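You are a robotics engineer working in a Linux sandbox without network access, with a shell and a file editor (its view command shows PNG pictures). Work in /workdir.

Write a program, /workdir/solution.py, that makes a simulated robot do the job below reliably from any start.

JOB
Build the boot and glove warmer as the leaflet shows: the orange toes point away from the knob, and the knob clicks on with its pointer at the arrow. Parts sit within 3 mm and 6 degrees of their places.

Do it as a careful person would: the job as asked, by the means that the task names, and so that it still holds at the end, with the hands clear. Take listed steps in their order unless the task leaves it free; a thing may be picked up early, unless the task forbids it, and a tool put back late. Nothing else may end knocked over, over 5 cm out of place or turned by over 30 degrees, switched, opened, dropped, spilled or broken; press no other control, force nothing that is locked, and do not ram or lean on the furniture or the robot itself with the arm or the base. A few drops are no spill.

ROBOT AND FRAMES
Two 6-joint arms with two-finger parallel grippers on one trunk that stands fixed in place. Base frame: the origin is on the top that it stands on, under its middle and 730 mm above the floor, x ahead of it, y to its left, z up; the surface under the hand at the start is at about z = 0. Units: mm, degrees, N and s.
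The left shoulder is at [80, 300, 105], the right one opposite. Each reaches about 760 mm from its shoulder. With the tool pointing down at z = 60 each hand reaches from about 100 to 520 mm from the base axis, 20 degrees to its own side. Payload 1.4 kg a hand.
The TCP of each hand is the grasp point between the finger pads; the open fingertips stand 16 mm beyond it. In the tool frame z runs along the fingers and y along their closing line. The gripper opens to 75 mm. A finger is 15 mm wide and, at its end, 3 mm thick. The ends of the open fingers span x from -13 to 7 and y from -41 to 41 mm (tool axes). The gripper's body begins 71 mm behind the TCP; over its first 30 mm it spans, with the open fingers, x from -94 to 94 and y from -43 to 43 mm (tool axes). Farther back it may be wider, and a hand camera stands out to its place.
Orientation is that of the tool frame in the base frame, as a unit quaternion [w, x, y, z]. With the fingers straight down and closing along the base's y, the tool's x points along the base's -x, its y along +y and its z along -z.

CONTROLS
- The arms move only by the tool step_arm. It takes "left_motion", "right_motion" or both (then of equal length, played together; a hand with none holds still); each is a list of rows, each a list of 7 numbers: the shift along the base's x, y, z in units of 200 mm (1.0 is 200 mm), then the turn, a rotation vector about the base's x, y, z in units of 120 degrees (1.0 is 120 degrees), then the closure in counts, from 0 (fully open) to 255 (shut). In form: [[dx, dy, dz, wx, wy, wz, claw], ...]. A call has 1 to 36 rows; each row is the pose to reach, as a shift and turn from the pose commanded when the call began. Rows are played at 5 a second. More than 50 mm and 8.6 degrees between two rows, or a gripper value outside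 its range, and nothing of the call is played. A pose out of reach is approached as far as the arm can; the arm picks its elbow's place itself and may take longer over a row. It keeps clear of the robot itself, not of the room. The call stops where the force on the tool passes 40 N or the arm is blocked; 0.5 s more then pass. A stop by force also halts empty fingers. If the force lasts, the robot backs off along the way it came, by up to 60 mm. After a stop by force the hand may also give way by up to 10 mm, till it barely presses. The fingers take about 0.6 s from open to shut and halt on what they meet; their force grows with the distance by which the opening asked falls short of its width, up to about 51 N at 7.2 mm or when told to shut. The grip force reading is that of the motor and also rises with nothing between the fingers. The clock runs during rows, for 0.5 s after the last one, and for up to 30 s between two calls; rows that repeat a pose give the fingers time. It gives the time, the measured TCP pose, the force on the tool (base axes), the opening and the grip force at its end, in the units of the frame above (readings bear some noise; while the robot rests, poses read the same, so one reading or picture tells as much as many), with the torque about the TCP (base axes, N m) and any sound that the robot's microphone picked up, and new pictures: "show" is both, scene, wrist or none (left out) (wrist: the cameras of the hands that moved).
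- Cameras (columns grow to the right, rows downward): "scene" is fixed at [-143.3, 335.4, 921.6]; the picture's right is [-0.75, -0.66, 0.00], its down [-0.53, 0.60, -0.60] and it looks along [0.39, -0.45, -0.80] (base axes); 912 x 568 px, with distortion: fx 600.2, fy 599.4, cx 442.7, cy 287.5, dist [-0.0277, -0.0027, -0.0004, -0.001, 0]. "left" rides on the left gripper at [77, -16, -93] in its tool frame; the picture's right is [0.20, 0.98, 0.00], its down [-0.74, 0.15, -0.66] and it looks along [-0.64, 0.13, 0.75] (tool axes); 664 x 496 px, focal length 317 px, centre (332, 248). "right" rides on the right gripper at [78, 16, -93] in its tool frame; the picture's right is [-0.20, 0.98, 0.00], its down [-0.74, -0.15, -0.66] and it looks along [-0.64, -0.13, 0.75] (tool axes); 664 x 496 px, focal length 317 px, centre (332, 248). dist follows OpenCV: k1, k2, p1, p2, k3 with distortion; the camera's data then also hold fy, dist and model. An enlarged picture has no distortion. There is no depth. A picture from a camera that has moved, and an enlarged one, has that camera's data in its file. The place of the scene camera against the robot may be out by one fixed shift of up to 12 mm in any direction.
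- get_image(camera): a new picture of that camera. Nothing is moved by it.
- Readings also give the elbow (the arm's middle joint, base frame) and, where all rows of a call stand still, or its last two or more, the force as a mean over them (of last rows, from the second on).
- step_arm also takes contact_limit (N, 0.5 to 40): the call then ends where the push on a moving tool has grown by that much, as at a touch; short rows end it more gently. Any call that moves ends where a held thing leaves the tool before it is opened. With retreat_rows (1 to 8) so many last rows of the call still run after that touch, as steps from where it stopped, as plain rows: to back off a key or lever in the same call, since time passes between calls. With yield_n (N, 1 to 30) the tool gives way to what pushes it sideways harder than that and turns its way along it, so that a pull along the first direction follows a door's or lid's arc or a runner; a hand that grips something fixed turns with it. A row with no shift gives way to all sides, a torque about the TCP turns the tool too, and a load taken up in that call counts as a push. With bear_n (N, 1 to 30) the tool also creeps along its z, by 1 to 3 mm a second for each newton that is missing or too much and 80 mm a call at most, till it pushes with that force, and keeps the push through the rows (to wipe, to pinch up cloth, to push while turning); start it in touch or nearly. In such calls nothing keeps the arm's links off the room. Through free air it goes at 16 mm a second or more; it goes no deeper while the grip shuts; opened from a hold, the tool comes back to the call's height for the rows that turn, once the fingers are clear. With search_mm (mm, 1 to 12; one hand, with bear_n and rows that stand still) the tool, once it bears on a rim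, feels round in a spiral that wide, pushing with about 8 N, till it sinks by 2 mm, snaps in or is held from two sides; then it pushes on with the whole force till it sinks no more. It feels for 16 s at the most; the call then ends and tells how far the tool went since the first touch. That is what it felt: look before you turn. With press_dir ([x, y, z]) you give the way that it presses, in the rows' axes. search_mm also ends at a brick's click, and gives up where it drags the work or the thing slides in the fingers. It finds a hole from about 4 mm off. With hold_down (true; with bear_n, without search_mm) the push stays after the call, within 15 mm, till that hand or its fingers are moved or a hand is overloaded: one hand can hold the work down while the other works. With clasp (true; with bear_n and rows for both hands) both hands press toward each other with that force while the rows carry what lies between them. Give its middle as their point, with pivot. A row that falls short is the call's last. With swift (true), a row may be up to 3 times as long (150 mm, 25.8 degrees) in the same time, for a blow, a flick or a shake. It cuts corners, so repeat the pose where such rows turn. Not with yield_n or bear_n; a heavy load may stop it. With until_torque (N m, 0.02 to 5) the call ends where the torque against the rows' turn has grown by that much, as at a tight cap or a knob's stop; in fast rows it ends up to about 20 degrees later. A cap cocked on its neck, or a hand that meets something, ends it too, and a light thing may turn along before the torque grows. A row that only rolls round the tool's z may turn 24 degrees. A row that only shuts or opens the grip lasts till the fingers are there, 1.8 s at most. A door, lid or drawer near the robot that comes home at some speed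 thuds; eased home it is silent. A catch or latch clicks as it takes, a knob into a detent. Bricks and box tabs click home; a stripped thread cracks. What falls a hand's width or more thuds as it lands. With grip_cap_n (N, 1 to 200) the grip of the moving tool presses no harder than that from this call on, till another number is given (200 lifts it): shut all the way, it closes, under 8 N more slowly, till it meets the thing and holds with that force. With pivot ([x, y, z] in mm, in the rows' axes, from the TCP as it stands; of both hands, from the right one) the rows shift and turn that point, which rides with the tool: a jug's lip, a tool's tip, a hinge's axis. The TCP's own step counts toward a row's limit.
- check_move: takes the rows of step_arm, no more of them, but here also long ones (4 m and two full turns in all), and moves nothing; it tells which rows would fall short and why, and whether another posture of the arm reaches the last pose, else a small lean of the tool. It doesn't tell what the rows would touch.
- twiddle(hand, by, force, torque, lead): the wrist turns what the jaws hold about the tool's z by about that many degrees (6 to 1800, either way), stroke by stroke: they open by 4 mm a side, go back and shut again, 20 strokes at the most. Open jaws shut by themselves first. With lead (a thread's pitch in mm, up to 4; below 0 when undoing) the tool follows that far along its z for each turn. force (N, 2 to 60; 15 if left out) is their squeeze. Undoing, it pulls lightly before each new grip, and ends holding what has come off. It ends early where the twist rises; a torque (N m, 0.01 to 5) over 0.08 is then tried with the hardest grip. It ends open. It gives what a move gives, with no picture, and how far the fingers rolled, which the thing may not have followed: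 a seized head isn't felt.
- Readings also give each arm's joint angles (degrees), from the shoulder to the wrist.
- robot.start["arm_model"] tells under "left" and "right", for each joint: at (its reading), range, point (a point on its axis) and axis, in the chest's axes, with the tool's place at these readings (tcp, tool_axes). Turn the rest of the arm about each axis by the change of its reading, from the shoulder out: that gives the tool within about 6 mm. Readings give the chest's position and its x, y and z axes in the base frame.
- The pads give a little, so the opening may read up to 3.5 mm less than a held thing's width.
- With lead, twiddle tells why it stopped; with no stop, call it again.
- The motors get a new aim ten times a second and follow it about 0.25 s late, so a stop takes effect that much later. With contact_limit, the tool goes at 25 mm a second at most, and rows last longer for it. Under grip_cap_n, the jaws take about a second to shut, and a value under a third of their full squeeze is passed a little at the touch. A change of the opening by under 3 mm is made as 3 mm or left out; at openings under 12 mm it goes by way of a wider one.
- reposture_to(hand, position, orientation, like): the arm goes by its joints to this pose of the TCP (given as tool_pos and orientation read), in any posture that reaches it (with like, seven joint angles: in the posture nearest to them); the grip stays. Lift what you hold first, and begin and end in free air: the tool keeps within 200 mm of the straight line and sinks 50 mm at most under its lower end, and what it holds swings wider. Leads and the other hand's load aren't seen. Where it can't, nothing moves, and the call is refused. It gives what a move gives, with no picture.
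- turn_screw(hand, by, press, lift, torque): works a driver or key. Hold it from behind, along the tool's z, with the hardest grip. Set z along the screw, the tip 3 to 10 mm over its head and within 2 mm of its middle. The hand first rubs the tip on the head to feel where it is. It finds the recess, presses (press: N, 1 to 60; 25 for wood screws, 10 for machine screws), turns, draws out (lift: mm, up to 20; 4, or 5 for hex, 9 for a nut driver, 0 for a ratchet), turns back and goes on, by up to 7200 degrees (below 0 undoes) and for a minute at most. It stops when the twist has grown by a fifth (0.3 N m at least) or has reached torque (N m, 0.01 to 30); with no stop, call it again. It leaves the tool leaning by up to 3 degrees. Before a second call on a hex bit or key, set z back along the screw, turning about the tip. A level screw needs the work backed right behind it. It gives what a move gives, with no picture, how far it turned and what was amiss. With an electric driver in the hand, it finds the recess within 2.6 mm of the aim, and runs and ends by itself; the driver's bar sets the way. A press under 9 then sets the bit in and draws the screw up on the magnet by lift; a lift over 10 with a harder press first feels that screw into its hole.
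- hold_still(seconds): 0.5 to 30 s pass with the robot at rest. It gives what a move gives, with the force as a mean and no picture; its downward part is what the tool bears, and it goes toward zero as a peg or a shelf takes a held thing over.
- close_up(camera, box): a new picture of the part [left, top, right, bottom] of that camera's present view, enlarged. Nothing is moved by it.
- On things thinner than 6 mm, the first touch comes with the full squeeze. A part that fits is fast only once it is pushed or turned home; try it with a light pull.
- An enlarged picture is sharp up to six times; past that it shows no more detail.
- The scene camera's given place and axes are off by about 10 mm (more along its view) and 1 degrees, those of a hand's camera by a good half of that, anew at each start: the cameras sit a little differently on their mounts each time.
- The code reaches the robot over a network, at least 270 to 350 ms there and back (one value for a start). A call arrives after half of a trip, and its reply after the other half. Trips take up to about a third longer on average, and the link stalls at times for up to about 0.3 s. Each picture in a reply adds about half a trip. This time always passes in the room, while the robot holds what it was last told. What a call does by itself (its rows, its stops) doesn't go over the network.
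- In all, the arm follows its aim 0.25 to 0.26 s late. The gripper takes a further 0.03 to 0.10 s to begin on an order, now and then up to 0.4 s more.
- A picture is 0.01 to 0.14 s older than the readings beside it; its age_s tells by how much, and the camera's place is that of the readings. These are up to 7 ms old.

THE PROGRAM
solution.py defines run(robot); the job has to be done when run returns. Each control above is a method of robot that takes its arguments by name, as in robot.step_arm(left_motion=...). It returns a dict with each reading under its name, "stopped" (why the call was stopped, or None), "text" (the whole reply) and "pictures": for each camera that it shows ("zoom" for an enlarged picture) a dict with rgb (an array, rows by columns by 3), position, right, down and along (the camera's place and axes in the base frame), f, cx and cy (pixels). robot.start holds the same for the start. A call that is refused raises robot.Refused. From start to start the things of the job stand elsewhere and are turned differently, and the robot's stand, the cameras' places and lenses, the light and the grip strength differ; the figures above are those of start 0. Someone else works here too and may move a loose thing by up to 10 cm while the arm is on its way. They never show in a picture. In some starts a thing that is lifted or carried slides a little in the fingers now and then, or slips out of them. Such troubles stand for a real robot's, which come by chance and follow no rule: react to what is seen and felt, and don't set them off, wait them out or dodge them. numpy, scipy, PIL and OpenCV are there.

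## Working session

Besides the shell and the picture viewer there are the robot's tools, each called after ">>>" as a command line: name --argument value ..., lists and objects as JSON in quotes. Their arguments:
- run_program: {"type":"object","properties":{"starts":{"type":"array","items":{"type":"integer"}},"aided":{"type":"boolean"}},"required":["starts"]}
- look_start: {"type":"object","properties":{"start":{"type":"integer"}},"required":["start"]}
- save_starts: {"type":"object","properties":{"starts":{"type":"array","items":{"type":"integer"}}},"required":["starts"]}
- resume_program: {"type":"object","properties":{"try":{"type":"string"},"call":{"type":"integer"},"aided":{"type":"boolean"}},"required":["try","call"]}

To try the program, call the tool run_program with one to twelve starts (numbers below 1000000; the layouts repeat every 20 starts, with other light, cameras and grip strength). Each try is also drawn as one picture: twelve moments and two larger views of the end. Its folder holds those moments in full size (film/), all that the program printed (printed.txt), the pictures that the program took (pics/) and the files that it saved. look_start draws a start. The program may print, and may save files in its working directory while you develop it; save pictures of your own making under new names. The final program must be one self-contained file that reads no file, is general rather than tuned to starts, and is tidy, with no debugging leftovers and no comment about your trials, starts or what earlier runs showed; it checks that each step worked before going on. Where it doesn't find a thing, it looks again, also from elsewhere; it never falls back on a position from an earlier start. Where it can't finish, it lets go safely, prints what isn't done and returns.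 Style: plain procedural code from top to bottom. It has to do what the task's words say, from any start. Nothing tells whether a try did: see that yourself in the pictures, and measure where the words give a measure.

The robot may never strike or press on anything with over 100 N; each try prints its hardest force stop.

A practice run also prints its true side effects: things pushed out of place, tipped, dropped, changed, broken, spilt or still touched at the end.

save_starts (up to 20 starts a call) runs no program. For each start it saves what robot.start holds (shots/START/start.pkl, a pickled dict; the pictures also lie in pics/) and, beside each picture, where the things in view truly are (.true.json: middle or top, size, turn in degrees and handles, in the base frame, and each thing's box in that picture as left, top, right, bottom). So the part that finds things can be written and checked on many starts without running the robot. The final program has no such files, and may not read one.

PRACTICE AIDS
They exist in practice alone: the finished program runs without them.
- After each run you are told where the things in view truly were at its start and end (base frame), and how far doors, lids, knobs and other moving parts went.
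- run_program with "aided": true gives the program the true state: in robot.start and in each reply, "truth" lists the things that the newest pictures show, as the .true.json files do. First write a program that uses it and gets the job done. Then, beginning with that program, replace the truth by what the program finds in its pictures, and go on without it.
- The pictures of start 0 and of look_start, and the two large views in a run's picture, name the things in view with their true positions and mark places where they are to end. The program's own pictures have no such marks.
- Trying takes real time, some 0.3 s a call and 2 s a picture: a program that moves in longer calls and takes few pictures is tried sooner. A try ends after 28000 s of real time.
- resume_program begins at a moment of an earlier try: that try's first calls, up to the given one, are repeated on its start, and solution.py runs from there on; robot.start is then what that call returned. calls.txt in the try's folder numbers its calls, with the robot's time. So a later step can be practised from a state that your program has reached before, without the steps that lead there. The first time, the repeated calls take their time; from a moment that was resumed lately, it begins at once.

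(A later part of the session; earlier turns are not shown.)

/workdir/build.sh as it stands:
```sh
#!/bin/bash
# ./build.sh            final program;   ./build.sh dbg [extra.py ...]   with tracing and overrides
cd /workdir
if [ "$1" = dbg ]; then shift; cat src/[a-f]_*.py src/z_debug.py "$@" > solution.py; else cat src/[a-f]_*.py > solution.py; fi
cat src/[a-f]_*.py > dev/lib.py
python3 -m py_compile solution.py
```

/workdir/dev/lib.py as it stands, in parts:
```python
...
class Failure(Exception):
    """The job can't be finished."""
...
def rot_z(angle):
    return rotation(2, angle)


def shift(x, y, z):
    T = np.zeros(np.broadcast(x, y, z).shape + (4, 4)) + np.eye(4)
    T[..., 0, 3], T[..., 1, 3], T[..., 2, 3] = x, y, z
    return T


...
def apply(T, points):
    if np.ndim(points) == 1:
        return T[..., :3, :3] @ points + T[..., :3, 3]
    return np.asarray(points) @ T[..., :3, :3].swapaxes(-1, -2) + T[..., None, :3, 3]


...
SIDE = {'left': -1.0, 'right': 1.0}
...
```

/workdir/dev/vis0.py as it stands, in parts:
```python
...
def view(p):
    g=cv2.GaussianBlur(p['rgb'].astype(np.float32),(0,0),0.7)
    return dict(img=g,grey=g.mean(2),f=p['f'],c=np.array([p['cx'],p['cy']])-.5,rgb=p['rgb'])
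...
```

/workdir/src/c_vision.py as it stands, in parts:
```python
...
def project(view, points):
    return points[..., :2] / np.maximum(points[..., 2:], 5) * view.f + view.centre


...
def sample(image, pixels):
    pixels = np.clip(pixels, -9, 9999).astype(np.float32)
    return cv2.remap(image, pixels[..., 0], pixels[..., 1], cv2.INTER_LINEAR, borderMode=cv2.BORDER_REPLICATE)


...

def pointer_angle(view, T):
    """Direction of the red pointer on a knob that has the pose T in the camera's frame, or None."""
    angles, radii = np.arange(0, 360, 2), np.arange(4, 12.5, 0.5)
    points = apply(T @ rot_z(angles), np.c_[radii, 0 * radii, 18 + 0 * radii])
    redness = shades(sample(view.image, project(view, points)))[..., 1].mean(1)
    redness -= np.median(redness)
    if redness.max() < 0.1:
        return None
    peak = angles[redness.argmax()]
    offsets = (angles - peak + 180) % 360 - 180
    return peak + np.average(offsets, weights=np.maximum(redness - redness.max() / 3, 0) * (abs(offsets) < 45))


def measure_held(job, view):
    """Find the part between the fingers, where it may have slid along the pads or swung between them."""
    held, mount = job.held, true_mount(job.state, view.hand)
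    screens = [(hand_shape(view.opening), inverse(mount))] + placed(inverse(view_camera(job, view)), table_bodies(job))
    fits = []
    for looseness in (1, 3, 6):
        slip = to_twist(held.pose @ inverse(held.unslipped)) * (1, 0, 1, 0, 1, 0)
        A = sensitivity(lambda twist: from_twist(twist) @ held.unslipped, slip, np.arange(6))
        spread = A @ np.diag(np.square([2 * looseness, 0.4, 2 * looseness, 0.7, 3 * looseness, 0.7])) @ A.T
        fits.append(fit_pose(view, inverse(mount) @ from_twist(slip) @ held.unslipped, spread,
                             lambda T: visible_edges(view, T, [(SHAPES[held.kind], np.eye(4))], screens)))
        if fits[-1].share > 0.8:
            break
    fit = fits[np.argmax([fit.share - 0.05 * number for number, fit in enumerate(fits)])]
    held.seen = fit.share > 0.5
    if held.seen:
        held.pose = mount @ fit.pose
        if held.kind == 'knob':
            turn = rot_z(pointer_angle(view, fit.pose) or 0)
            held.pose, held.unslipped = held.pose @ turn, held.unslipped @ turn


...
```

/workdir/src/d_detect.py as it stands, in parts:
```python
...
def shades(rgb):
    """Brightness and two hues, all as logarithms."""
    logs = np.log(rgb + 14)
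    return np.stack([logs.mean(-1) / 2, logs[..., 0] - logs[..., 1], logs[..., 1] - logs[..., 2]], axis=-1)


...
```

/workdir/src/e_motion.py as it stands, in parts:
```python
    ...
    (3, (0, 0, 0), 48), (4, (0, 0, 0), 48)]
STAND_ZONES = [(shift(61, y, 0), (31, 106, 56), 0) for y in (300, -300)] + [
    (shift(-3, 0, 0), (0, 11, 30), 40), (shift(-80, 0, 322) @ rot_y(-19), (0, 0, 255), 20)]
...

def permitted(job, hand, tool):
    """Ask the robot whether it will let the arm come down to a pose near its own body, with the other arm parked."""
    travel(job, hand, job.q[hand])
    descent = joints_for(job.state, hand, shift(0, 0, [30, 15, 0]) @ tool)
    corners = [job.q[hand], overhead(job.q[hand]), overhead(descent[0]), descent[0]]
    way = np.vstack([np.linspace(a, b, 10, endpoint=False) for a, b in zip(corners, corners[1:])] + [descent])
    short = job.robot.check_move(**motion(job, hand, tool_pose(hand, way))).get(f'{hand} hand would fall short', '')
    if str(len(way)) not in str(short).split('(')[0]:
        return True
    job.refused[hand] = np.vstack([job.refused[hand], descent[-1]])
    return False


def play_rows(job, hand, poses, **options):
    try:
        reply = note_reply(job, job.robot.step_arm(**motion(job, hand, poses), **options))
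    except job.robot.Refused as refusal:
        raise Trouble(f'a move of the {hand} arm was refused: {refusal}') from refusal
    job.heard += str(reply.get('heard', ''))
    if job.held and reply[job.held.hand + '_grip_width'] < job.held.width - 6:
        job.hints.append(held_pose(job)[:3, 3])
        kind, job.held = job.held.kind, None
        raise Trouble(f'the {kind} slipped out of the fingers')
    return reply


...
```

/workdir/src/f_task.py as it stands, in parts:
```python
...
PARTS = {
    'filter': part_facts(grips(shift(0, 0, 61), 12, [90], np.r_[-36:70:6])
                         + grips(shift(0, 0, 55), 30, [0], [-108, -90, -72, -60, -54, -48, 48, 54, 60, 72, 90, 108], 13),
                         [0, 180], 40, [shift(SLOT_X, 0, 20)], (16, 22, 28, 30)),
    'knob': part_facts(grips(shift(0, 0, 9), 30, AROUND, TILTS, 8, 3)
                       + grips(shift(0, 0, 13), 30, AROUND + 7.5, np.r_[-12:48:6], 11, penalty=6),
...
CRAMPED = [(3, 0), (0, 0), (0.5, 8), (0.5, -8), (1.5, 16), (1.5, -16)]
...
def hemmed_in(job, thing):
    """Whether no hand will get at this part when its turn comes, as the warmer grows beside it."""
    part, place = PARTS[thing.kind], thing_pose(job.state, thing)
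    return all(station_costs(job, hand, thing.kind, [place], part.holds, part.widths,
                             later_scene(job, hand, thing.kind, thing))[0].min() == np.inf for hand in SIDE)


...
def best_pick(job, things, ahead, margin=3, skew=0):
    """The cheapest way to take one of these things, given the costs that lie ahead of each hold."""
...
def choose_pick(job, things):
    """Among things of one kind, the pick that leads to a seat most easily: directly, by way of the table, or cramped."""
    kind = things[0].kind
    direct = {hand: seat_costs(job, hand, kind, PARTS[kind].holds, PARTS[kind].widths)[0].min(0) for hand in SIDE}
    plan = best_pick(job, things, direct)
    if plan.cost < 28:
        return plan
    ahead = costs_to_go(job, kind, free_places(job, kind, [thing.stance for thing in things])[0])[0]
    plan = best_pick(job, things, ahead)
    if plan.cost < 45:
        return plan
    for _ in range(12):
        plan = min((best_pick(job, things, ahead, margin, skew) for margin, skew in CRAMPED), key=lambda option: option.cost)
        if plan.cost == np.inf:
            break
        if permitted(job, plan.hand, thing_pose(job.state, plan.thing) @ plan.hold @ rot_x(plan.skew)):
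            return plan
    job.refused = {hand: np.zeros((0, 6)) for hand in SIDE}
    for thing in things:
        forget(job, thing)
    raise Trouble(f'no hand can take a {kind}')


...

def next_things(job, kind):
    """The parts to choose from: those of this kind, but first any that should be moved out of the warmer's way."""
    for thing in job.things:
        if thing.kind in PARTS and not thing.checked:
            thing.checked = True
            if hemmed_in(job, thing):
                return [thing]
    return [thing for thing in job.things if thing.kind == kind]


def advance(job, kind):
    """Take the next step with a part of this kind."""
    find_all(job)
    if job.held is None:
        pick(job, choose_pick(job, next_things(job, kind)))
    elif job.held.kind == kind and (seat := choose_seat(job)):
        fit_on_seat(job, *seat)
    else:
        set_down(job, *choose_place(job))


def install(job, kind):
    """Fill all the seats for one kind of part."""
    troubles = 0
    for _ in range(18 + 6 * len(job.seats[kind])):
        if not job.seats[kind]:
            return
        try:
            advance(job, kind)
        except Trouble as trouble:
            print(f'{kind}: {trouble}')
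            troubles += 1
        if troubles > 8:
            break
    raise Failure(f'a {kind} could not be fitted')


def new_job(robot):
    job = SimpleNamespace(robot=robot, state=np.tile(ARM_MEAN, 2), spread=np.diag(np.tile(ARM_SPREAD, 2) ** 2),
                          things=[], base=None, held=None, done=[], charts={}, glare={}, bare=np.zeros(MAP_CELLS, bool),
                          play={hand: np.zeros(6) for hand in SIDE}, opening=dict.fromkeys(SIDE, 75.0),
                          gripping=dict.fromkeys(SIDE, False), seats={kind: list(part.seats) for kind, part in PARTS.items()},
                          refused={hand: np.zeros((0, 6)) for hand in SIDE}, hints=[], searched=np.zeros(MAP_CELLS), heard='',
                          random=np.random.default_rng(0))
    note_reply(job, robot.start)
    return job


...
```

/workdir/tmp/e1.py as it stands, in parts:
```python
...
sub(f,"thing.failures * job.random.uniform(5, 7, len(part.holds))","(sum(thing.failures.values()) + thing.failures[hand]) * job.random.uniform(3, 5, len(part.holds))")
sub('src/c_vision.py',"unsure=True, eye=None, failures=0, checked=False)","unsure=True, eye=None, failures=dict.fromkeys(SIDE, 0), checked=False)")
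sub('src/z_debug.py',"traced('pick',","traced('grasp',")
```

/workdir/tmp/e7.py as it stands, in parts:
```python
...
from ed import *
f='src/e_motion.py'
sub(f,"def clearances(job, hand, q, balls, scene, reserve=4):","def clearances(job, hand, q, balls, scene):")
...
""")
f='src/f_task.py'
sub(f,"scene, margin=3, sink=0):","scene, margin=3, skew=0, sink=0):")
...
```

```bash
cd /workdir && cp -r src tmp/src_ctx8 && cat dev/ed.py && python3 - <<'E'
import sys;sys.path.insert(0,'dev')
import re
def sub(f,a,b):
    s=open(f).read();assert s.count(a)==1,(f,a,s.count(a));open(f,'w').write(s.replace(a,b))
def between(f,a,b,new):
    s=open(f).read();i=s.index(a);j=s.index(b,i);open(f,'w').write(s[:i]+new+s[j:])
between('src/c_vision.py','def pointer_angle','def measure_held','''def pointer_angle(view, T):
    """Direction of the red bar on a knob that has the pose T in the camera's frame, or None."""
    def redness(frames):
        return shades(sample(view.image, project(view, apply(T @ frames, np.c_[radii, 0 * radii, 18 + 0 * radii]))))[..., 1]

    angles, radii, sideways = np.arange(0, 360, 2), np.arange(2, 12.5, 0.5), np.linspace(-4, 4, 33)
    around = redness(rot_z(angles))[:, 4:].mean(1)
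    if around.max() - np.median(around) < 0.1:
        return None
    peak = angles[around.argmax()]
    strip = redness(rot_z(peak) @ shift(0, sideways, 0)) - np.median(around)
    weights = np.maximum(strip - strip.max(0) / 3, 1e-6)
    return peak + np.degrees(np.polyfit(radii, sideways @ weights / weights.sum(0), 1, w=weights.sum(0))[0])


''')
between('src/e_motion.py','def permitted','def play_rows','')
sub('src/e_motion.py','(31, 106, 56)','(31, 110, 56)')
between('src/f_task.py','''    if plan.cost < 45:
        return plan
''','    job.refused = {hand: np.zeros((0, 6)) for hand in SIDE}\n    for thing','''    if plan.cost > 45:
        plan = min((best_pick(job, things, ahead, margin, skew) for margin, skew in CRAMPED), key=lambda option: option.cost)
    if plan.cost < np.inf:
        return plan
''')
between('src/f_task.py','def next_things','def advance','''def next_things(job, kind):
    """The parts to choose from: those of this kind, but first any that should be moved out of the warmer's way."""
    for thing in job.things:
        if thing.kind in PARTS and not thing.checked and job.clearings < 12:
            thing.checked = not hemmed_in(job, thing)
            if not thing.checked:
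                job.clearings += 1
                return [thing]
    return [thing for thing in job.things if thing.kind == kind]


''')
between('src/f_task.py','def install','def new_job','''def install(job, kind):
    """Fill all the seats for one kind of part."""
    troubles = 0
    for _ in range(30 + 6 * len(job.seats[kind])):
        if not job.seats[kind]:
            return
        try:
            advance(job, kind)
        except Trouble as trouble:
            print(f'{kind}: {trouble}')
            troubles += 1
        if troubles > 20:
            break
    raise Failure(f'a {kind} could not be fitted')


''')
sub('src/f_task.py',"heard='',\n                          random","heard='',\n                          clearings=0, random")
E
cat src/d_detect.py | sed -n 138,324p
```

```text
def sub(path, old, new):
    s=open(path).read()
    assert s.count(old)==1, (path, old[:60], s.count(old))
    open(path,'w').write(s.replace(old,new))
def between(path, a, b, new):
    s=open(path).read(); i=s.index(a); j=s.index(b,i) if b else len(s)
    open(path,'w').write(s[:i]+new+s[j:])
def candidates(job, view, kind):
    """Places where the colours suggest a thing of this kind, as (score, kind, stance, middle, heading)."""
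    form, camera, found = SHAPES[kind], view_camera(job, view), []
    evidence, eye = evidence_for(job, view, form.colours), camera[:3, 3]
    size, play = (40, 20) if kind == 'base' else (7, 8)
    least = {'base': 0.35, 'filter': 0.35, 'knob': 0.25}.get(kind, 0.5)
    for stance in STANCES[kind][:None if job.base else 1]:
        middle = apply(stance, form.middle)
        if eye[2] < 2 * middle[2] + 50:
            continue
        clouds = [apply(shift(*-middle[:2], 0) @ stance @ T, part.points[::1 + len(part.points) // 200])
                  for body, T in [(form, np.eye(4))] + extras_of(job, kind, stance) for part in body.pieces]
        above = from_above(view, camera, evidence, middle[2])
        if stance is STANCES['knob'][0]:
            pointers = cv2.dilate(from_above(view, camera, view.masks['red'], 18), disc(4))
            above = np.where(pointers > 0.5, 1, above)
        density = cv2.GaussianBlur(cv2.blur(np.maximum(above, 0), (size, size)), (0, 0), 1.5)
        density *= np.sqrt(np.maximum(cv2.blur(np.maximum(-above, 0), (size + 30, size + 30)) - 0.1, 0))
        density *= np.linalg.norm(MAP_POINTS[..., :2] - eye[:2], axis=2) < min(520, 2 * (eye[2] - middle[2]))
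        density *= (MAP_POINTS[..., 0] > -90) & (MAP_POINTS[..., 0] < 620)
        for _ in range(40):
            row, column = np.unravel_index(density.argmax(), MAP_CELLS)
            if density[row, column] < 0.18:
                break
            cv2.circle(density, (int(column), int(row)), play + 2, 0, -1)
            trials = []
            for turn in [0] if headless(kind, stance) else range(0, 360, 15):
                T = shift(*MAP_POINTS[row, column]) @ rot_z(turn)
                score, move = match_shadow(above, middle[2], eye, [apply(T, cloud) for cloud in clouds], play)
                trials.append((score, turn, *(T[:2, 3] + move)))
            _, turn, x, y = max(trials)
            T = shift(x, y, 0) @ rot_z(turn)
            score, move = match_shadow(above, middle[2], eye, [apply(T, cloud) for cloud in clouds], play)
            if score > least:
                found.append((score, kind, stance, (x, y) + move, turn))
    return found


def missing(job, kind):
    """How many things of this kind are yet to be found."""
    known = sum(thing.kind == kind and not thing.unsure for thing in job.things)
    return NEEDED[kind] - known - job.done.count(kind) - (job.held is not None and job.held.kind == kind)


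def plausible(kind, stance, view, fit):
    """Whether enough of a candidate's edges are there and, on a knob's top, the pointer only if it stands upright."""
    if fit.share < 0.65 or fit.count <= {'base': 150, 'knob': 16}.get(kind, 25):
        return False
    if kind == 'knob' and headless(kind, stance):
        return (pointer_angle(view, fit.pose @ inverse(stance)) is None) == (stance[2, 2] < 0)
    return True


def confirm(job, view, rivals):
    """Of rival candidates for one place, enter as a thing the one whose edges are best seen in the picture."""
    before, things = (job.state, job.spread, view.q), job.things
    job.things = [thing for thing in things if not thing.unsure]
    trials = []
    for score, kind, stance, middle, turn in rivals:
        upright = stance[2, 2] > 0.9
        for turn in (turn,) if headless(kind, stance) else (turn, turn + 180):
            x, y = middle - apply(rot_z(turn) @ stance, SHAPES[kind].middle)[:2]
            thing = add_thing(job, kind, x, y, turn, stance, (40, 40, 20))
            fit = measure_thing(job, view, thing, (8, 8, 8, 2, 2, 6) if upright else (8, 8, 8, 5, 5, 5))
            if plausible(kind, stance, view, fit) and absorb(job, view, fit):
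                in_sight, coloured, _ = appearance(job, view, thing)
                thing.eye = view_camera(job, view)[:3, 3]
                thing.unsure = np.linalg.norm(fit.pose[:3, 3]) > NEAR or in_sight < 0.6 or fit.share < 0.8
                if coloured > 0.4:
                    trials.append((fit.share + 0.3 * score + 0.05 * upright, thing, job.state, job.spread, view.q))
            job.state, job.spread, view.q = before
    job.things = things
    if not trials:
        return
    _, thing, job.state, job.spread, view.q = max(trials, key=lambda trial: trial[0])
    for old in things:
        if old.kind == thing.kind and old.unsure and (old is job.base or apart(job, old, thing) < 45):
            old.slot, old.stance, old.eye, old.unsure = thing.slot, thing.stance, thing.eye, thing.unsure
            old.extras = old.extras if old is job.base else thing.extras
            return
    job.things.append(thing)


def middle_of(job, thing):
    return apply(thing_pose(job.state, thing), SHAPES[thing.kind].middle)


def apart(job, thing, other):
    return np.linalg.norm((middle_of(job, thing) - middle_of(job, other))[:2])


def detect(job, view, seen):
    """Look for the things that are still missing; kinds of like colour compete for each place."""
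    wanted = {colour for kind in NEEDED if missing(job, kind) > 0 for colour in SHAPES[kind].colours}
    found = [option for kind in NEEDED if wanted & set(SHAPES[kind].colours) for option in candidates(job, view, kind)]
    known = [thing for thing in job.things if thing not in seen]
    found.sort(key=lambda option: -option[0])
    while found:
        score, kind, _, middle, _ = found[0]
        alike = [option[1] == kind and option[0] > 0.75 * score and np.linalg.norm(option[3] - middle) < 25 for option in found]
        taken = [body for thing in job.things if not thing.unsure or thing not in known for body in thing_bodies(job, thing)]
        if missing(job, kind) > 0 and not footprints(taken, 2)[cells_of(middle)]:
            confirm(job, view, [option for option, rival in zip(found, alike) if rival][:8])
        found = [option for option, rival in zip(found, alike) if not rival]


def appearance(job, view, thing):
    """How much of a thing should be in sight, and how far the view shows its colours there, or the table's."""
    bodies = placed(inverse(view_camera(job, view)), thing_bodies(job, thing))
    points = np.vstack([apply(T, part.samples) for form, T in bodies for part in form.pieces])
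    clear = points[(points[:, 2] > 20) & (np.linalg.norm(points, axis=1) < 640) & in_picture(view, project(view, points))]
    clear = clear[~hidden_by(screens_of(job, view, thing), np.zeros(3), clear, 1.0)]
    if len(clear) < 8:
        return 0, 0, 0
    columns, rows = np.round(project(view, clear)).astype(int).T
    own = sum(view.masks[colour][rows, columns].mean() for colour in {c for form, _ in bodies for c in form.colours})
    return len(clear) / len(points), own, view.masks['table'][rows, columns].mean()


def loosened(job, hand, thing):
    """The state's covariance if this thing may have been nudged or, for the base, the arm's calibration be astray."""
    doubts = np.zeros(len(job.state))
    doubts[thing.slot] = 5, 5, 0 if headless(thing.kind, thing.stance) else 3
    if thing is job.base:
        doubts[ARM_STATE[hand]][:24] = 0.6 * ARM_SPREAD[:24]
    return job.spread + np.diag(doubts ** 2)


def track(job, view, thing):
    """Measure a known thing again. Returns whether it was seen in its place."""
    in_sight, coloured, bare = appearance(job, view, thing)
    if not in_sight:
        return False
    eye, spread = view_camera(job, view)[:3, 3], job.spread
    near = np.linalg.norm(middle_of(job, thing) - eye) < NEAR
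    for least_share, least_count in [(0.6, 16), (0.8, 30)][:1 + near]:
        fit = measure_thing(job, view, thing)
        convincing = fit.share > least_share and fit.count > least_count and coloured > 0.35
        if (convincing or fit.share > 0.85 and fit.count > 35) and absorb(job, view, fit):
            if fit.share > 0.75 and (near or thing.eye is None or np.linalg.norm(eye - thing.eye) > 60):
                thing.unsure = False
            if thing.kind == 'knob' and thing.stance[2, 2] > 0.9:
                job.state[thing.slot][2] += pointer_angle(view, fit.pose) or 0
            return True
        job.spread = loosened(job, view.hand, thing)
    job.spread = spread
    if thing is job.base:
        thing.unsure |= in_sight > 0.3
    elif in_sight > 0.5 and coloured < 0.5:
        thing.unsure = True
        if bare > 0.7:
            forget(job, thing)
    return False


def forget(job, thing):
    job.hints.append(middle_of(job, thing))
    job.things.remove(thing)


def map_table(job, view):
    """Note where the view shows bare table, and what else it shows from near."""
    camera = view_camera(job, view)
    unhidden = 1 - silhouette(view, placed(inverse(camera), robot_bodies(job, view)[:1]))
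    fringe = disc(9) if job.glare[view.hand] else np.ones((3, 3))
    bare = cv2.erode((view.masks['table'] > 0.25).astype(np.float32), fringe) * unhidden
    slope = np.linalg.norm(MAP_POINTS[..., :2] - camera[:2, 3], axis=2) / camera[2, 3]
    job.bare |= (slope < 2) & (cv2.blur(from_above(view, camera, bare, 0), (3, 3)) > 0.95)
    view.covered = cv2.erode(from_above(view, camera, unhidden, 15) * (slope < 1), disc(6))


def study(job, view):
    """Take in all that a view shows of the table. Returns the things that were seen."""
    view.masks = colour_masks(view, job.charts[view.hand])
    job.spread = job.spread + np.diag(([0.04 ** 2] * 6 + [0] * 24) * 2 + [0.1 ** 2] * (len(job.state) - 60))
    seen = [thing for thing in sorted(job.things, key=lambda thing: thing.kind != 'base')
            if thing.kind in NEEDED and track(job, view, thing)]
    detect(job, view, seen)
    for number, thing in list(enumerate(job.things))[::-1]:
        twin = any(other.kind == thing.kind and apart(job, thing, other) < 25 for other in job.things[:number])
        if twin or thing.unsure and missing(job, thing.kind) <= 0:
            job.things.remove(thing)
    map_table(job, view)
    view.masks, view.slopes = None, {}
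    return seen
```

```bash
cd /workdir && grep -rn "permitted" src tmp/p1.py tmp/p2.py | head; ./build.sh dbg
```

```text
tmp/p1.py:4:lib.permitted=lambda *a:True
```

>>> run_program --starts '[89,2039,2048,2027,2041,2029,2034,132]' --aided true

```text
start 89: the program ran to its end; ended at 923 s after 330 calls; force stops 0; side effects: none; picture: runs/021_start89/film.png
truly, at the start (base frame, mm): short tube middle [294.0, 239.0, 44.0], turned -127.0 degrees; short tube middle [319.0, 350.0, 44.0], turned 145.0 degrees; short tube middle [152.0, -318.0, 44.0], turned 53.0 degrees; short tube middle [95.0, -80.0, 44.0], turned -131.0 degrees; long tube middle [428.0, -36.0, 59.0], turned -179.0 degrees; boot nozzle middle [10.0, 180.0, 28.0], turned 68.0 degrees; glove nozzle middle [396.0, 84.0, 32.0], turned -164.0 degrees; long tube middle [142.0, -445.0, 59.0], turned 135.0 degrees; boot nozzle middle [260.0, -474.0, 28.0], turned 82.0 degrees; glove nozzle middle [354.0, -526.0, 32.0], turned 106.0 degrees; air filter middle [229.0, 89.0, 36.0], turned -35.0 degrees; timer knob middle [369.0, -432.0, 9.0], turned 42.0 degrees; work glove box middle [400.0, 495.0, 40.0], turned -92.0 degrees; warmer base middle [255.0, -100.0, 39.0], turned -90.0 degrees; filter rest middle [229.0, 89.0, 9.0], turned -35.0 degrees; leaflet middle [578.0, 25.0, 133.0], turned -88.0 degrees
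truly, at the end (base frame, mm): short tube middle [294.0, 239.0, 44.0], turned -127.0 degrees; short tube middle [319.0, 350.0, 44.0], turned 145.0 degrees; short tube middle [152.0, -318.0, 44.0], turned 53.0 degrees; short tube middle [95.0, -80.0, 44.0], turned -131.0 degrees; long tube middle [428.0, -36.0, 59.0], turned -179.0 degrees; boot nozzle middle [262.0, 111.0, 31.0], turned -47.0 degrees; glove nozzle middle [396.0, 84.0, 32.0], turned -164.0 degrees; long tube middle [142.0, -445.0, 59.0], turned 135.0 degrees; glove nozzle middle [354.0, -526.0, 32.0], turned 106.0 degrees; air filter middle [226.0, 85.0, 37.0], turned -35.0 degrees; snow boot box middle [400.0, -695.0, 60.0], turned -88.0 degrees
filter: the right arm was held up on its way
filter: the left arm was held up on its way
filter: the left arm was held up on its way
filter: the right arm was held up on its way
filter: the left arm was held up on its way
filter: the left arm was held up on its way
filter: the left arm was held up on its way
filter: the left arm was held up on its way
filter: the left arm was held up on its way
filter: the left arm was held up on its way
filter: the left arm was held up on its way
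filter: the left arm was held up on its way
filter: the left arm was held up on its way
filter: the left arm was held up on its way
filter: the left arm was held up on its way
Stopped: not found: boot nozzle
Not fitted: 1 x filter, 1 x knob, 4 x short tube, 2 x glove nozzle, 2 x long tube, 2 x boot nozzle
done 0 calls 330 looks 80 real 838 s cpu 169

start 2039: the program ran to its end; ended at 721 s after 401 calls; force stops 0; side effects: none; picture: runs/021_start2039/film.png
truly, at the start (base frame, mm): short tube middle [404.0, 286.0, 44.0], turned -89.0 degrees; short tube middle [125.0, 105.0, 44.0], turned 65.0 degrees; short tube middle [195.0, -365.0, 44.0], turned 56.0 degrees; short tube middle [163.0, -206.0, 44.0], turned -45.0 degrees; long tube middle [397.0, 147.0, 59.0], turned 102.0 degrees; boot nozzle middle [0.0, 152.0, 28.0], turned -127.0 degrees; glove nozzle middle [453.0, 377.0, 32.0], turned 148.0 degrees; long tube middle [415.0, 77.0, 59.0], turned -97.0 degrees; boot nozzle middle [433.0, -262.0, 28.0], turned 11.0 degrees; glove nozzle middle [393.0, 2.0, 32.0], turned -160.0 degrees; air filter middle [226.0, 212.0, 36.0], turned 4.0 degrees; timer knob middle [307.0, -296.0, 9.0], turned 99.0 degrees; filter rest middle [226.0, 212.0, 9.0], turned 4.0 degrees; snow boot box middle [400.0, -595.0, 60.0], turned -88.0 degrees; work glove box middle [400.0, 595.0, 40.0], turned -92.0 degrees; leaflet middle [612.0, -39.0, 133.0], turned -82.0 degrees
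truly, at the end (base frame, mm): short tube middle [219.0, 97.0, 104.0], turned -150.0 degrees; short tube middle [298.0, 55.0, 104.0], turned 169.0 degrees; short tube middle [219.0, -97.0, 104.0], turned 175.0 degrees; short tube middle [297.0, -55.0, 104.0], turned -1.0 degrees; long tube middle [298.0, 55.0, 189.0], turned 86.0 degrees; boot nozzle middle [313.0, 55.0, 258.0], turned -90.0 degrees; glove nozzle middle [219.0, -97.0, 162.0], turned -18.0 degrees; long tube middle [297.0, -54.0, 189.0], turned -143.0 degrees; boot nozzle middle [312.0, -55.0, 258.0], turned -92.0 degrees; glove nozzle middle [220.0, 97.0, 162.0], turned 154.0 degrees; air filter middle [251.0, -1.0, 51.0], turned -90.0 degrees; timer knob middle [209.0, 0.0, 69.0], turned -90.0 degrees; snow boot box middle [400.0, -595.0, 60.0], turned -88.0 degrees; work glove box middle [400.0, 595.0, 40.0], turned -92.0 degrees
The warmer is built.
done 12 calls 401 looks 111 real 869 s cpu 57

start 2048: the program ran to its end; ended at 843 s after 451 calls; force stops 0; side effects: none; picture: runs/021_start2048/film.png
truly, at the start (base frame, mm): short tube middle [300.0, 98.0, 44.0], turned -155.0 degrees; short tube middle [414.0, 119.0, 44.0], turned 69.0 degrees; short tube middle [430.0, -365.0, 44.0], turned 92.0 degrees; short tube middle [448.0, -254.0, 44.0], turned 54.0 degrees; boot nozzle middle [84.0, -113.0, 28.0], turned -177.0 degrees; glove nozzle middle [161.0, 43.0, 32.0], turned -108.0 degrees; long tube middle [302.0, -479.0, 59.0], turned -146.0 degrees; boot nozzle middle [214.0, -374.0, 28.0], turned 87.0 degrees; glove nozzle middle [459.0, -483.0, 32.0], turned 137.0 degrees; air filter middle [259.0, -15.0, 36.0], turned 9.0 degrees; work glove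 box middle [400.0, 395.0, 40.0], turned -92.0 degrees; flower pot middle [680.0, 420.0, 60.0], turned -90.0 degrees; snow boot box middle [400.0, -795.0, 60.0], turned -88.0 degrees; filter rest middle [259.0, -15.0, 9.0], turned 9.0 degrees; warmer base middle [255.0, -200.0, 39.0], turned -90.0 degrees
truly, at the end (base frame, mm): short tube middle [219.0, -103.0, 104.0], turned 175.0 degrees; short tube middle [297.0, -255.0, 104.0], turned 38.0 degrees; short tube middle [297.0, -145.0, 104.0], turned 126.0 degrees; short tube middle [220.0, -297.0, 104.0], turned -7.0 degrees; long tube middle [297.0, -254.0, 189.0], turned -77.0 degrees; boot nozzle middle [312.0, -254.0, 258.0], turned -89.0 degrees; glove nozzle middle [220.0, -297.0, 162.0], turned -168.0 degrees; long tube middle [297.0, -145.0, 189.0], turned -84.0 degrees; boot nozzle middle [313.0, -144.0, 258.0], turned -90.0 degrees; glove nozzle middle [220.0, -103.0, 162.0], turned -162.0 degrees; air filter middle [251.0, -200.0, 52.0], turned -90.0 degrees; timer knob middle [209.0, -200.0, 69.0], turned -90.0 degrees; snow boot box middle [400.0, -795.0, 60.0], turned -88.0 degrees
The warmer is built.
done 12 calls 451 looks 128 real 1059 s cpu 78

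start 2027: the program ran to its end; ended at 711 s after 405 calls; force stops 0; side effects: none; picture: runs/021_start2027/film.png
truly, at the start (base frame, mm): short tube middle [401.0, 366.0, 44.0], turned -60.0 degrees; short tube middle [54.0, 148.0, 44.0], turned -10.0 degrees; short tube middle [330.0, -141.0, 44.0], turned 152.0 degrees; short tube middle [208.0, -102.0, 44.0], turned 124.0 degrees; long tube middle [268.0, 629.0, 59.0], turned 82.0 degrees; boot nozzle middle [191.0, 511.0, 28.0], turned 97.0 degrees; glove nozzle middle [43.0, 473.0, 32.0], turned -108.0 degrees; long tube middle [219.0, 18.0, 59.0], turned 65.0 degrees; boot nozzle middle [194.0, -228.0, 28.0], turned 7.0 degrees; glove nozzle middle [296.0, -71.0, 32.0], turned -84.0 degrees; air filter middle [260.0, 369.0, 36.0], turned -1.0 degrees; timer knob middle [368.0, 25.0, 9.0], turned 128.0 degrees; filter rest middle [260.0, 369.0, 9.0], turned -1.0 degrees; snow boot box middle [337.0, -402.0, 60.0], turned -94.0 degrees; warmer base middle [205.0, 200.0, 39.0], turned -90.0 degrees; leaflet middle [513.0, 76.0, 133.0], turned -93.0 degrees
truly, at the end (base frame, mm): short tube middle [247.0, 145.0, 104.0], turned -121.0 degrees; short tube middle [170.0, 103.0, 104.0], turned -10.0 degrees; short tube middle [169.0, 297.0, 104.0], turned -102.0 degrees; short tube middle [247.0, 255.0, 104.0], turned 169.0 degrees; long tube middle [248.0, 144.0, 189.0], turned -28.0 degrees; boot nozzle middle [262.0, 254.0, 258.0], turned -90.0 degrees; glove nozzle middle [169.0, 297.0, 162.0], turned -138.0 degrees; long tube middle [247.0, 254.0, 189.0], turned 81.0 degrees; boot nozzle middle [263.0, 145.0, 258.0], turned -90.0 degrees; glove nozzle middle [170.0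, 103.0, 162.0], turned -54.0 degrees; air filter middle [201.0, 200.0, 52.0], turned -90.0 degrees; timer knob middle [159.0, 200.0, 69.0], turned -90.0 degrees; work glove box middle [350.0, 795.0, 40.0], turned -92.0 degrees; filter rest middle [260.0, 369.0, 9.0], turned -1.0 degrees
The warmer is built.
done 12 calls 405 looks 123 real 924 s cpu 69

start 2041: the program ran to its end; ended at 697 s after 378 calls; force stops 0; side effects: none; picture: runs/021_start2041/film.png
truly, at the start (base frame, mm): short tube middle [390.0, 13.0, 44.0], turned 14.0 degrees; short tube middle [419.0, -163.0, 44.0], turned -103.0 degrees; short tube middle [459.0, -415.0, 44.0], turned 51.0 degrees; short tube middle [361.0, -311.0, 44.0], turned 15.0 degrees; long tube middle [282.0, 190.0, 59.0], turned -126.0 degrees; boot nozzle middle [451.0, 161.0, 28.0], turned -128.0 degrees; glove nozzle middle [130.0, 47.0, 32.0], turned 7.0 degrees; long tube middle [195.0, -308.0, 59.0], turned 138.0 degrees; boot nozzle middle [328.0, -470.0, 28.0], turned -29.0 degrees; glove nozzle middle [81.0, -77.0, 32.0], turned -53.0 degrees; air filter middle [254.0, 78.0, 36.0], turned 3.0 degrees; timer knob middle [266.0, -325.0, 9.0], turned 132.0 degrees; work glove box middle [400.0, 495.0, 40.0], turned -92.0 degrees; warmer base middle [255.0, -100.0, 39.0], turned -90.0 degrees; filter rest middle [254.0, 78.0, 9.0], turned 3.0 degrees; leaflet middle [617.0, -109.0, 133.0], turned -89.0 degrees
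truly, at the end (base frame, mm): short tube middle [219.0, -197.0, 104.0], turned -1.0 degrees; short tube middle [297.0, -46.0, 104.0], turned -118.0 degrees; short tube middle [219.0, -3.0, 104.0], turned 126.0 degrees; short tube middle [297.0, -155.0, 104.0], turned 45.0 degrees; long tube middle [297.0, -46.0, 189.0], turned -151.0 degrees; boot nozzle middle [312.0, -47.0, 258.0], turned -90.0 degrees; glove nozzle middle [218.0, -198.0, 162.0], turned -33.0 degrees; long tube middle [297.0, -155.0, 189.0], turned -162.0 degrees; boot nozzle middle [312.0, -156.0, 258.0], turned -90.0 degrees; glove nozzle middle [219.0, -2.0, 162.0], turned -23.0 degrees; air filter middle [252.0, -101.0, 51.0], turned -90.0 degrees; timer knob middle [209.0, -100.0, 69.0], turned -90.0 degrees; snow boot box middle [400.0, -695.0, 60.0], turned -88.0 degrees
The warmer is built.
done 12 calls 378 looks 109 real 886 s cpu 62

start 2029: the program ran to its end; ended at 974 s after 503 calls; force stops 1, the hardest at 40 N; side effects: none; picture: runs/021_start2029/film.png
truly, at the start (base frame, mm): short tube middle [294.0, 239.0, 44.0], turned -127.0 degrees; short tube middle [319.0, 350.0, 44.0], turned 145.0 degrees; short tube middle [152.0, -318.0, 44.0], turned 53.0 degrees; short tube middle [95.0, -80.0, 44.0], turned -131.0 degrees; long tube middle [428.0, -36.0, 59.0], turned -179.0 degrees; boot nozzle middle [10.0, 180.0, 28.0], turned 68.0 degrees; glove nozzle middle [396.0, 84.0, 32.0], turned -164.0 degrees; long tube middle [142.0, -445.0, 59.0], turned 135.0 degrees; boot nozzle middle [260.0, -474.0, 28.0], turned 82.0 degrees; glove nozzle middle [354.0, -526.0, 32.0], turned 106.0 degrees; air filter middle [229.0, 89.0, 36.0],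 turned -35.0 degrees; timer knob middle [369.0, -432.0, 9.0], turned 42.0 degrees; work glove box middle [400.0, 495.0, 40.0], turned -92.0 degrees; warmer base middle [255.0, -100.0, 39.0], turned -90.0 degrees; filter rest middle [229.0, 89.0, 9.0], turned -35.0 degrees; leaflet middle [578.0, 25.0, 133.0], turned -88.0 degrees
truly, at the end (base frame, mm): short tube middle [220.0, -3.0, 104.0], turned -171.0 degrees; short tube middle [219.0, -197.0, 104.0], turned 10.0 degrees; short tube middle [297.0, -45.0, 104.0], turned -83.0 degrees; short tube middle [297.0, -154.0, 104.0], turned -176.0 degrees; long tube middle [297.0, -44.0, 189.0], turned -119.0 degrees; boot nozzle middle [312.0, -154.0, 258.0], turned -90.0 degrees; glove nozzle middle [220.0, -3.0, 162.0], turned 165.0 degrees; long tube middle [297.0, -154.0, 189.0], turned 165.0 degrees; boot nozzle middle [313.0, -44.0, 258.0], turned -90.0 degrees; glove nozzle middle [219.0, -197.0, 162.0], turned -179.0 degrees; air filter middle [252.0, -100.0, 52.0], turned -90.0 degrees; timer knob middle [209.0, -100.0, 69.0], turned -90.0 degrees; snow boot box middle [406.0, -716.0, 60.0], turned -85.0 degrees
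filter: the right arm was held up on its way
boot nozzle: the right arm was held up on its way
boot nozzle: the right arm was held up on its way
boot nozzle: the right arm was held up on its way
boot nozzle: the right arm was held up on its way
The warmer is built.
done 12 calls 503 looks 135 real 1211 s cpu 121

start 2034: the program ran to its end; ended at 838 s after 456 calls; force stops 0; side effects: none; picture: runs/021_start2034/film.png
truly, at the start (base frame, mm): short tube middle [412.0, 118.0, 44.0], turned -83.0 degrees; short tube middle [450.0, 204.0, 44.0], turned -144.0 degrees; short tube middle [191.0, -338.0, 44.0], turned 46.0 degrees; short tube middle [116.0, 44.0, 44.0], turned 36.0 degrees; long tube middle [188.0, 400.0, 59.0], turned -70.0 degrees; boot nozzle middle [449.0, 321.0, 28.0], turned -158.0 degrees; glove nozzle middle [153.0, 488.0, 32.0], turned 72.0 degrees; long tube middle [259.0, -121.0, 59.0], turned 41.0 degrees; glove nozzle middle [112.0, -90.0, 32.0], turned -99.0 degrees; air filter middle [229.0, 303.0, 36.0], turned 33.0 degrees; timer knob middle [158.0, -240.0, 9.0], turned 65.0 degrees; filter rest middle [229.0, 303.0, 9.0], turned 33.0 degrees; snow boot box middle [400.0, -495.0, 60.0], turned -88.0 degrees; warmer base middle [255.0, 100.0, 39.0], turned -90.0 degrees; leaflet middle [615.0, 29.0, 133.0], turned -93.0 degrees; boot liner box middle [700.0, -500.0, 80.0], turned -99.0 degrees
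truly, at the end (base frame, mm): short tube middle [297.0, 155.0, 104.0], turned -38.0 degrees; short tube middle [297.0, 45.0, 104.0], turned -54.0 degrees; short tube middle [219.0, 197.0, 104.0], turned 150.0 degrees; short tube middle [220.0, 3.0, 104.0], turned -39.0 degrees; long tube middle [297.0, 154.0, 189.0], turned -175.0 degrees; boot nozzle middle [312.0, 154.0, 258.0], turned -89.0 degrees; glove nozzle middle [220.0, 196.0, 162.0], turned -109.0 degrees; long tube middle [298.0, 45.0, 189.0], turned 58.0 degrees; boot nozzle middle [313.0, 45.0, 258.0], turned -90.0 degrees; glove nozzle middle [220.0, 3.0, 162.0], turned -71.0 degrees; air filter middle [251.0, 100.0, 51.0], turned -90.0 degrees; timer knob middle [209.0, 100.0, 69.0], turned -89.0 degrees; work glove box middle [400.0, 695.0, 40.0], turned -92.0 degrees; snow boot box middle [400.0, -495.0, 60.0], turned -88.0 degrees; filter rest middle [229.0, 303.0, 9.0], turned 33.0 degrees
The warmer is built.
done 12 calls 456 looks 124 real 977 s cpu 64

start 132: the program ran to its end; ended at 850 s after 477 calls; force stops 0; side effects: none; picture: runs/021_start132/film.png
truly, at the start (base frame, mm): short tube middle [261.0, 126.0, 44.0], turned 31.0 degrees; short tube middle [156.0, 64.0, 44.0], turned -172.0 degrees; short tube middle [385.0, -581.0, 44.0], turned -166.0 degrees; short tube middle [287.0, -526.0, 44.0], turned 110.0 degrees; long tube middle [276.0, 5.0, 59.0], turned -142.0 degrees; boot nozzle middle [393.0, -110.0, 28.0], turned 77.0 degrees; glove nozzle middle [53.0, 151.0, 32.0], turned 88.0 degrees; long tube middle [433.0, -281.0, 59.0], turned -13.0 degrees; boot nozzle middle [51.0, -461.0, 28.0], turned 72.0 degrees; glove nozzle middle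 [172.0, -459.0, 32.0], turned -48.0 degrees; air filter middle [99.0, -75.0, 36.0], turned 5.0 degrees; timer knob middle [136.0, -375.0, 9.0], turned 156.0 degrees; work glove box middle [400.0, 395.0, 40.0], turned -92.0 degrees; leaflet middle [590.0, -329.0, 133.0], turned -85.0 degrees; warmer base middle [255.0, -200.0, 39.0], turned -90.0 degrees; flower pot middle [680.0, 420.0, 60.0], turned -90.0 degrees
truly, at the end (base frame, mm): short tube middle [297.0, -145.0, 104.0], turned 1.0 degrees; short tube middle [219.0, -297.0, 104.0], turned -106.0 degrees; short tube middle [297.0, -255.0, 104.0], turned 170.0 degrees; long tube middle [297.0, -146.0, 189.0], turned -142.0 degrees; boot nozzle middle [313.0, -255.0, 258.0], turned -90.0 degrees; glove nozzle middle [218.0, -298.0, 162.0], turned -31.0 degrees; long tube middle [298.0, -255.0, 189.0], turned -43.0 degrees; boot nozzle middle [313.0, -146.0, 258.0], turned -90.0 degrees; air filter middle [251.0, -200.0, 51.0], turned 90.0 degrees; timer knob middle [209.0, -200.0, 69.0], turned -90.0 degrees; snow boot box middle [400.0, -795.0, 60.0], turned -88.0 degrees
glove nozzle: the right arm was held up on its way
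glove nozzle: the right arm was held up on its way
The warmer is built.
done 12 calls 477 looks 136 real 1043 s cpu 85
```

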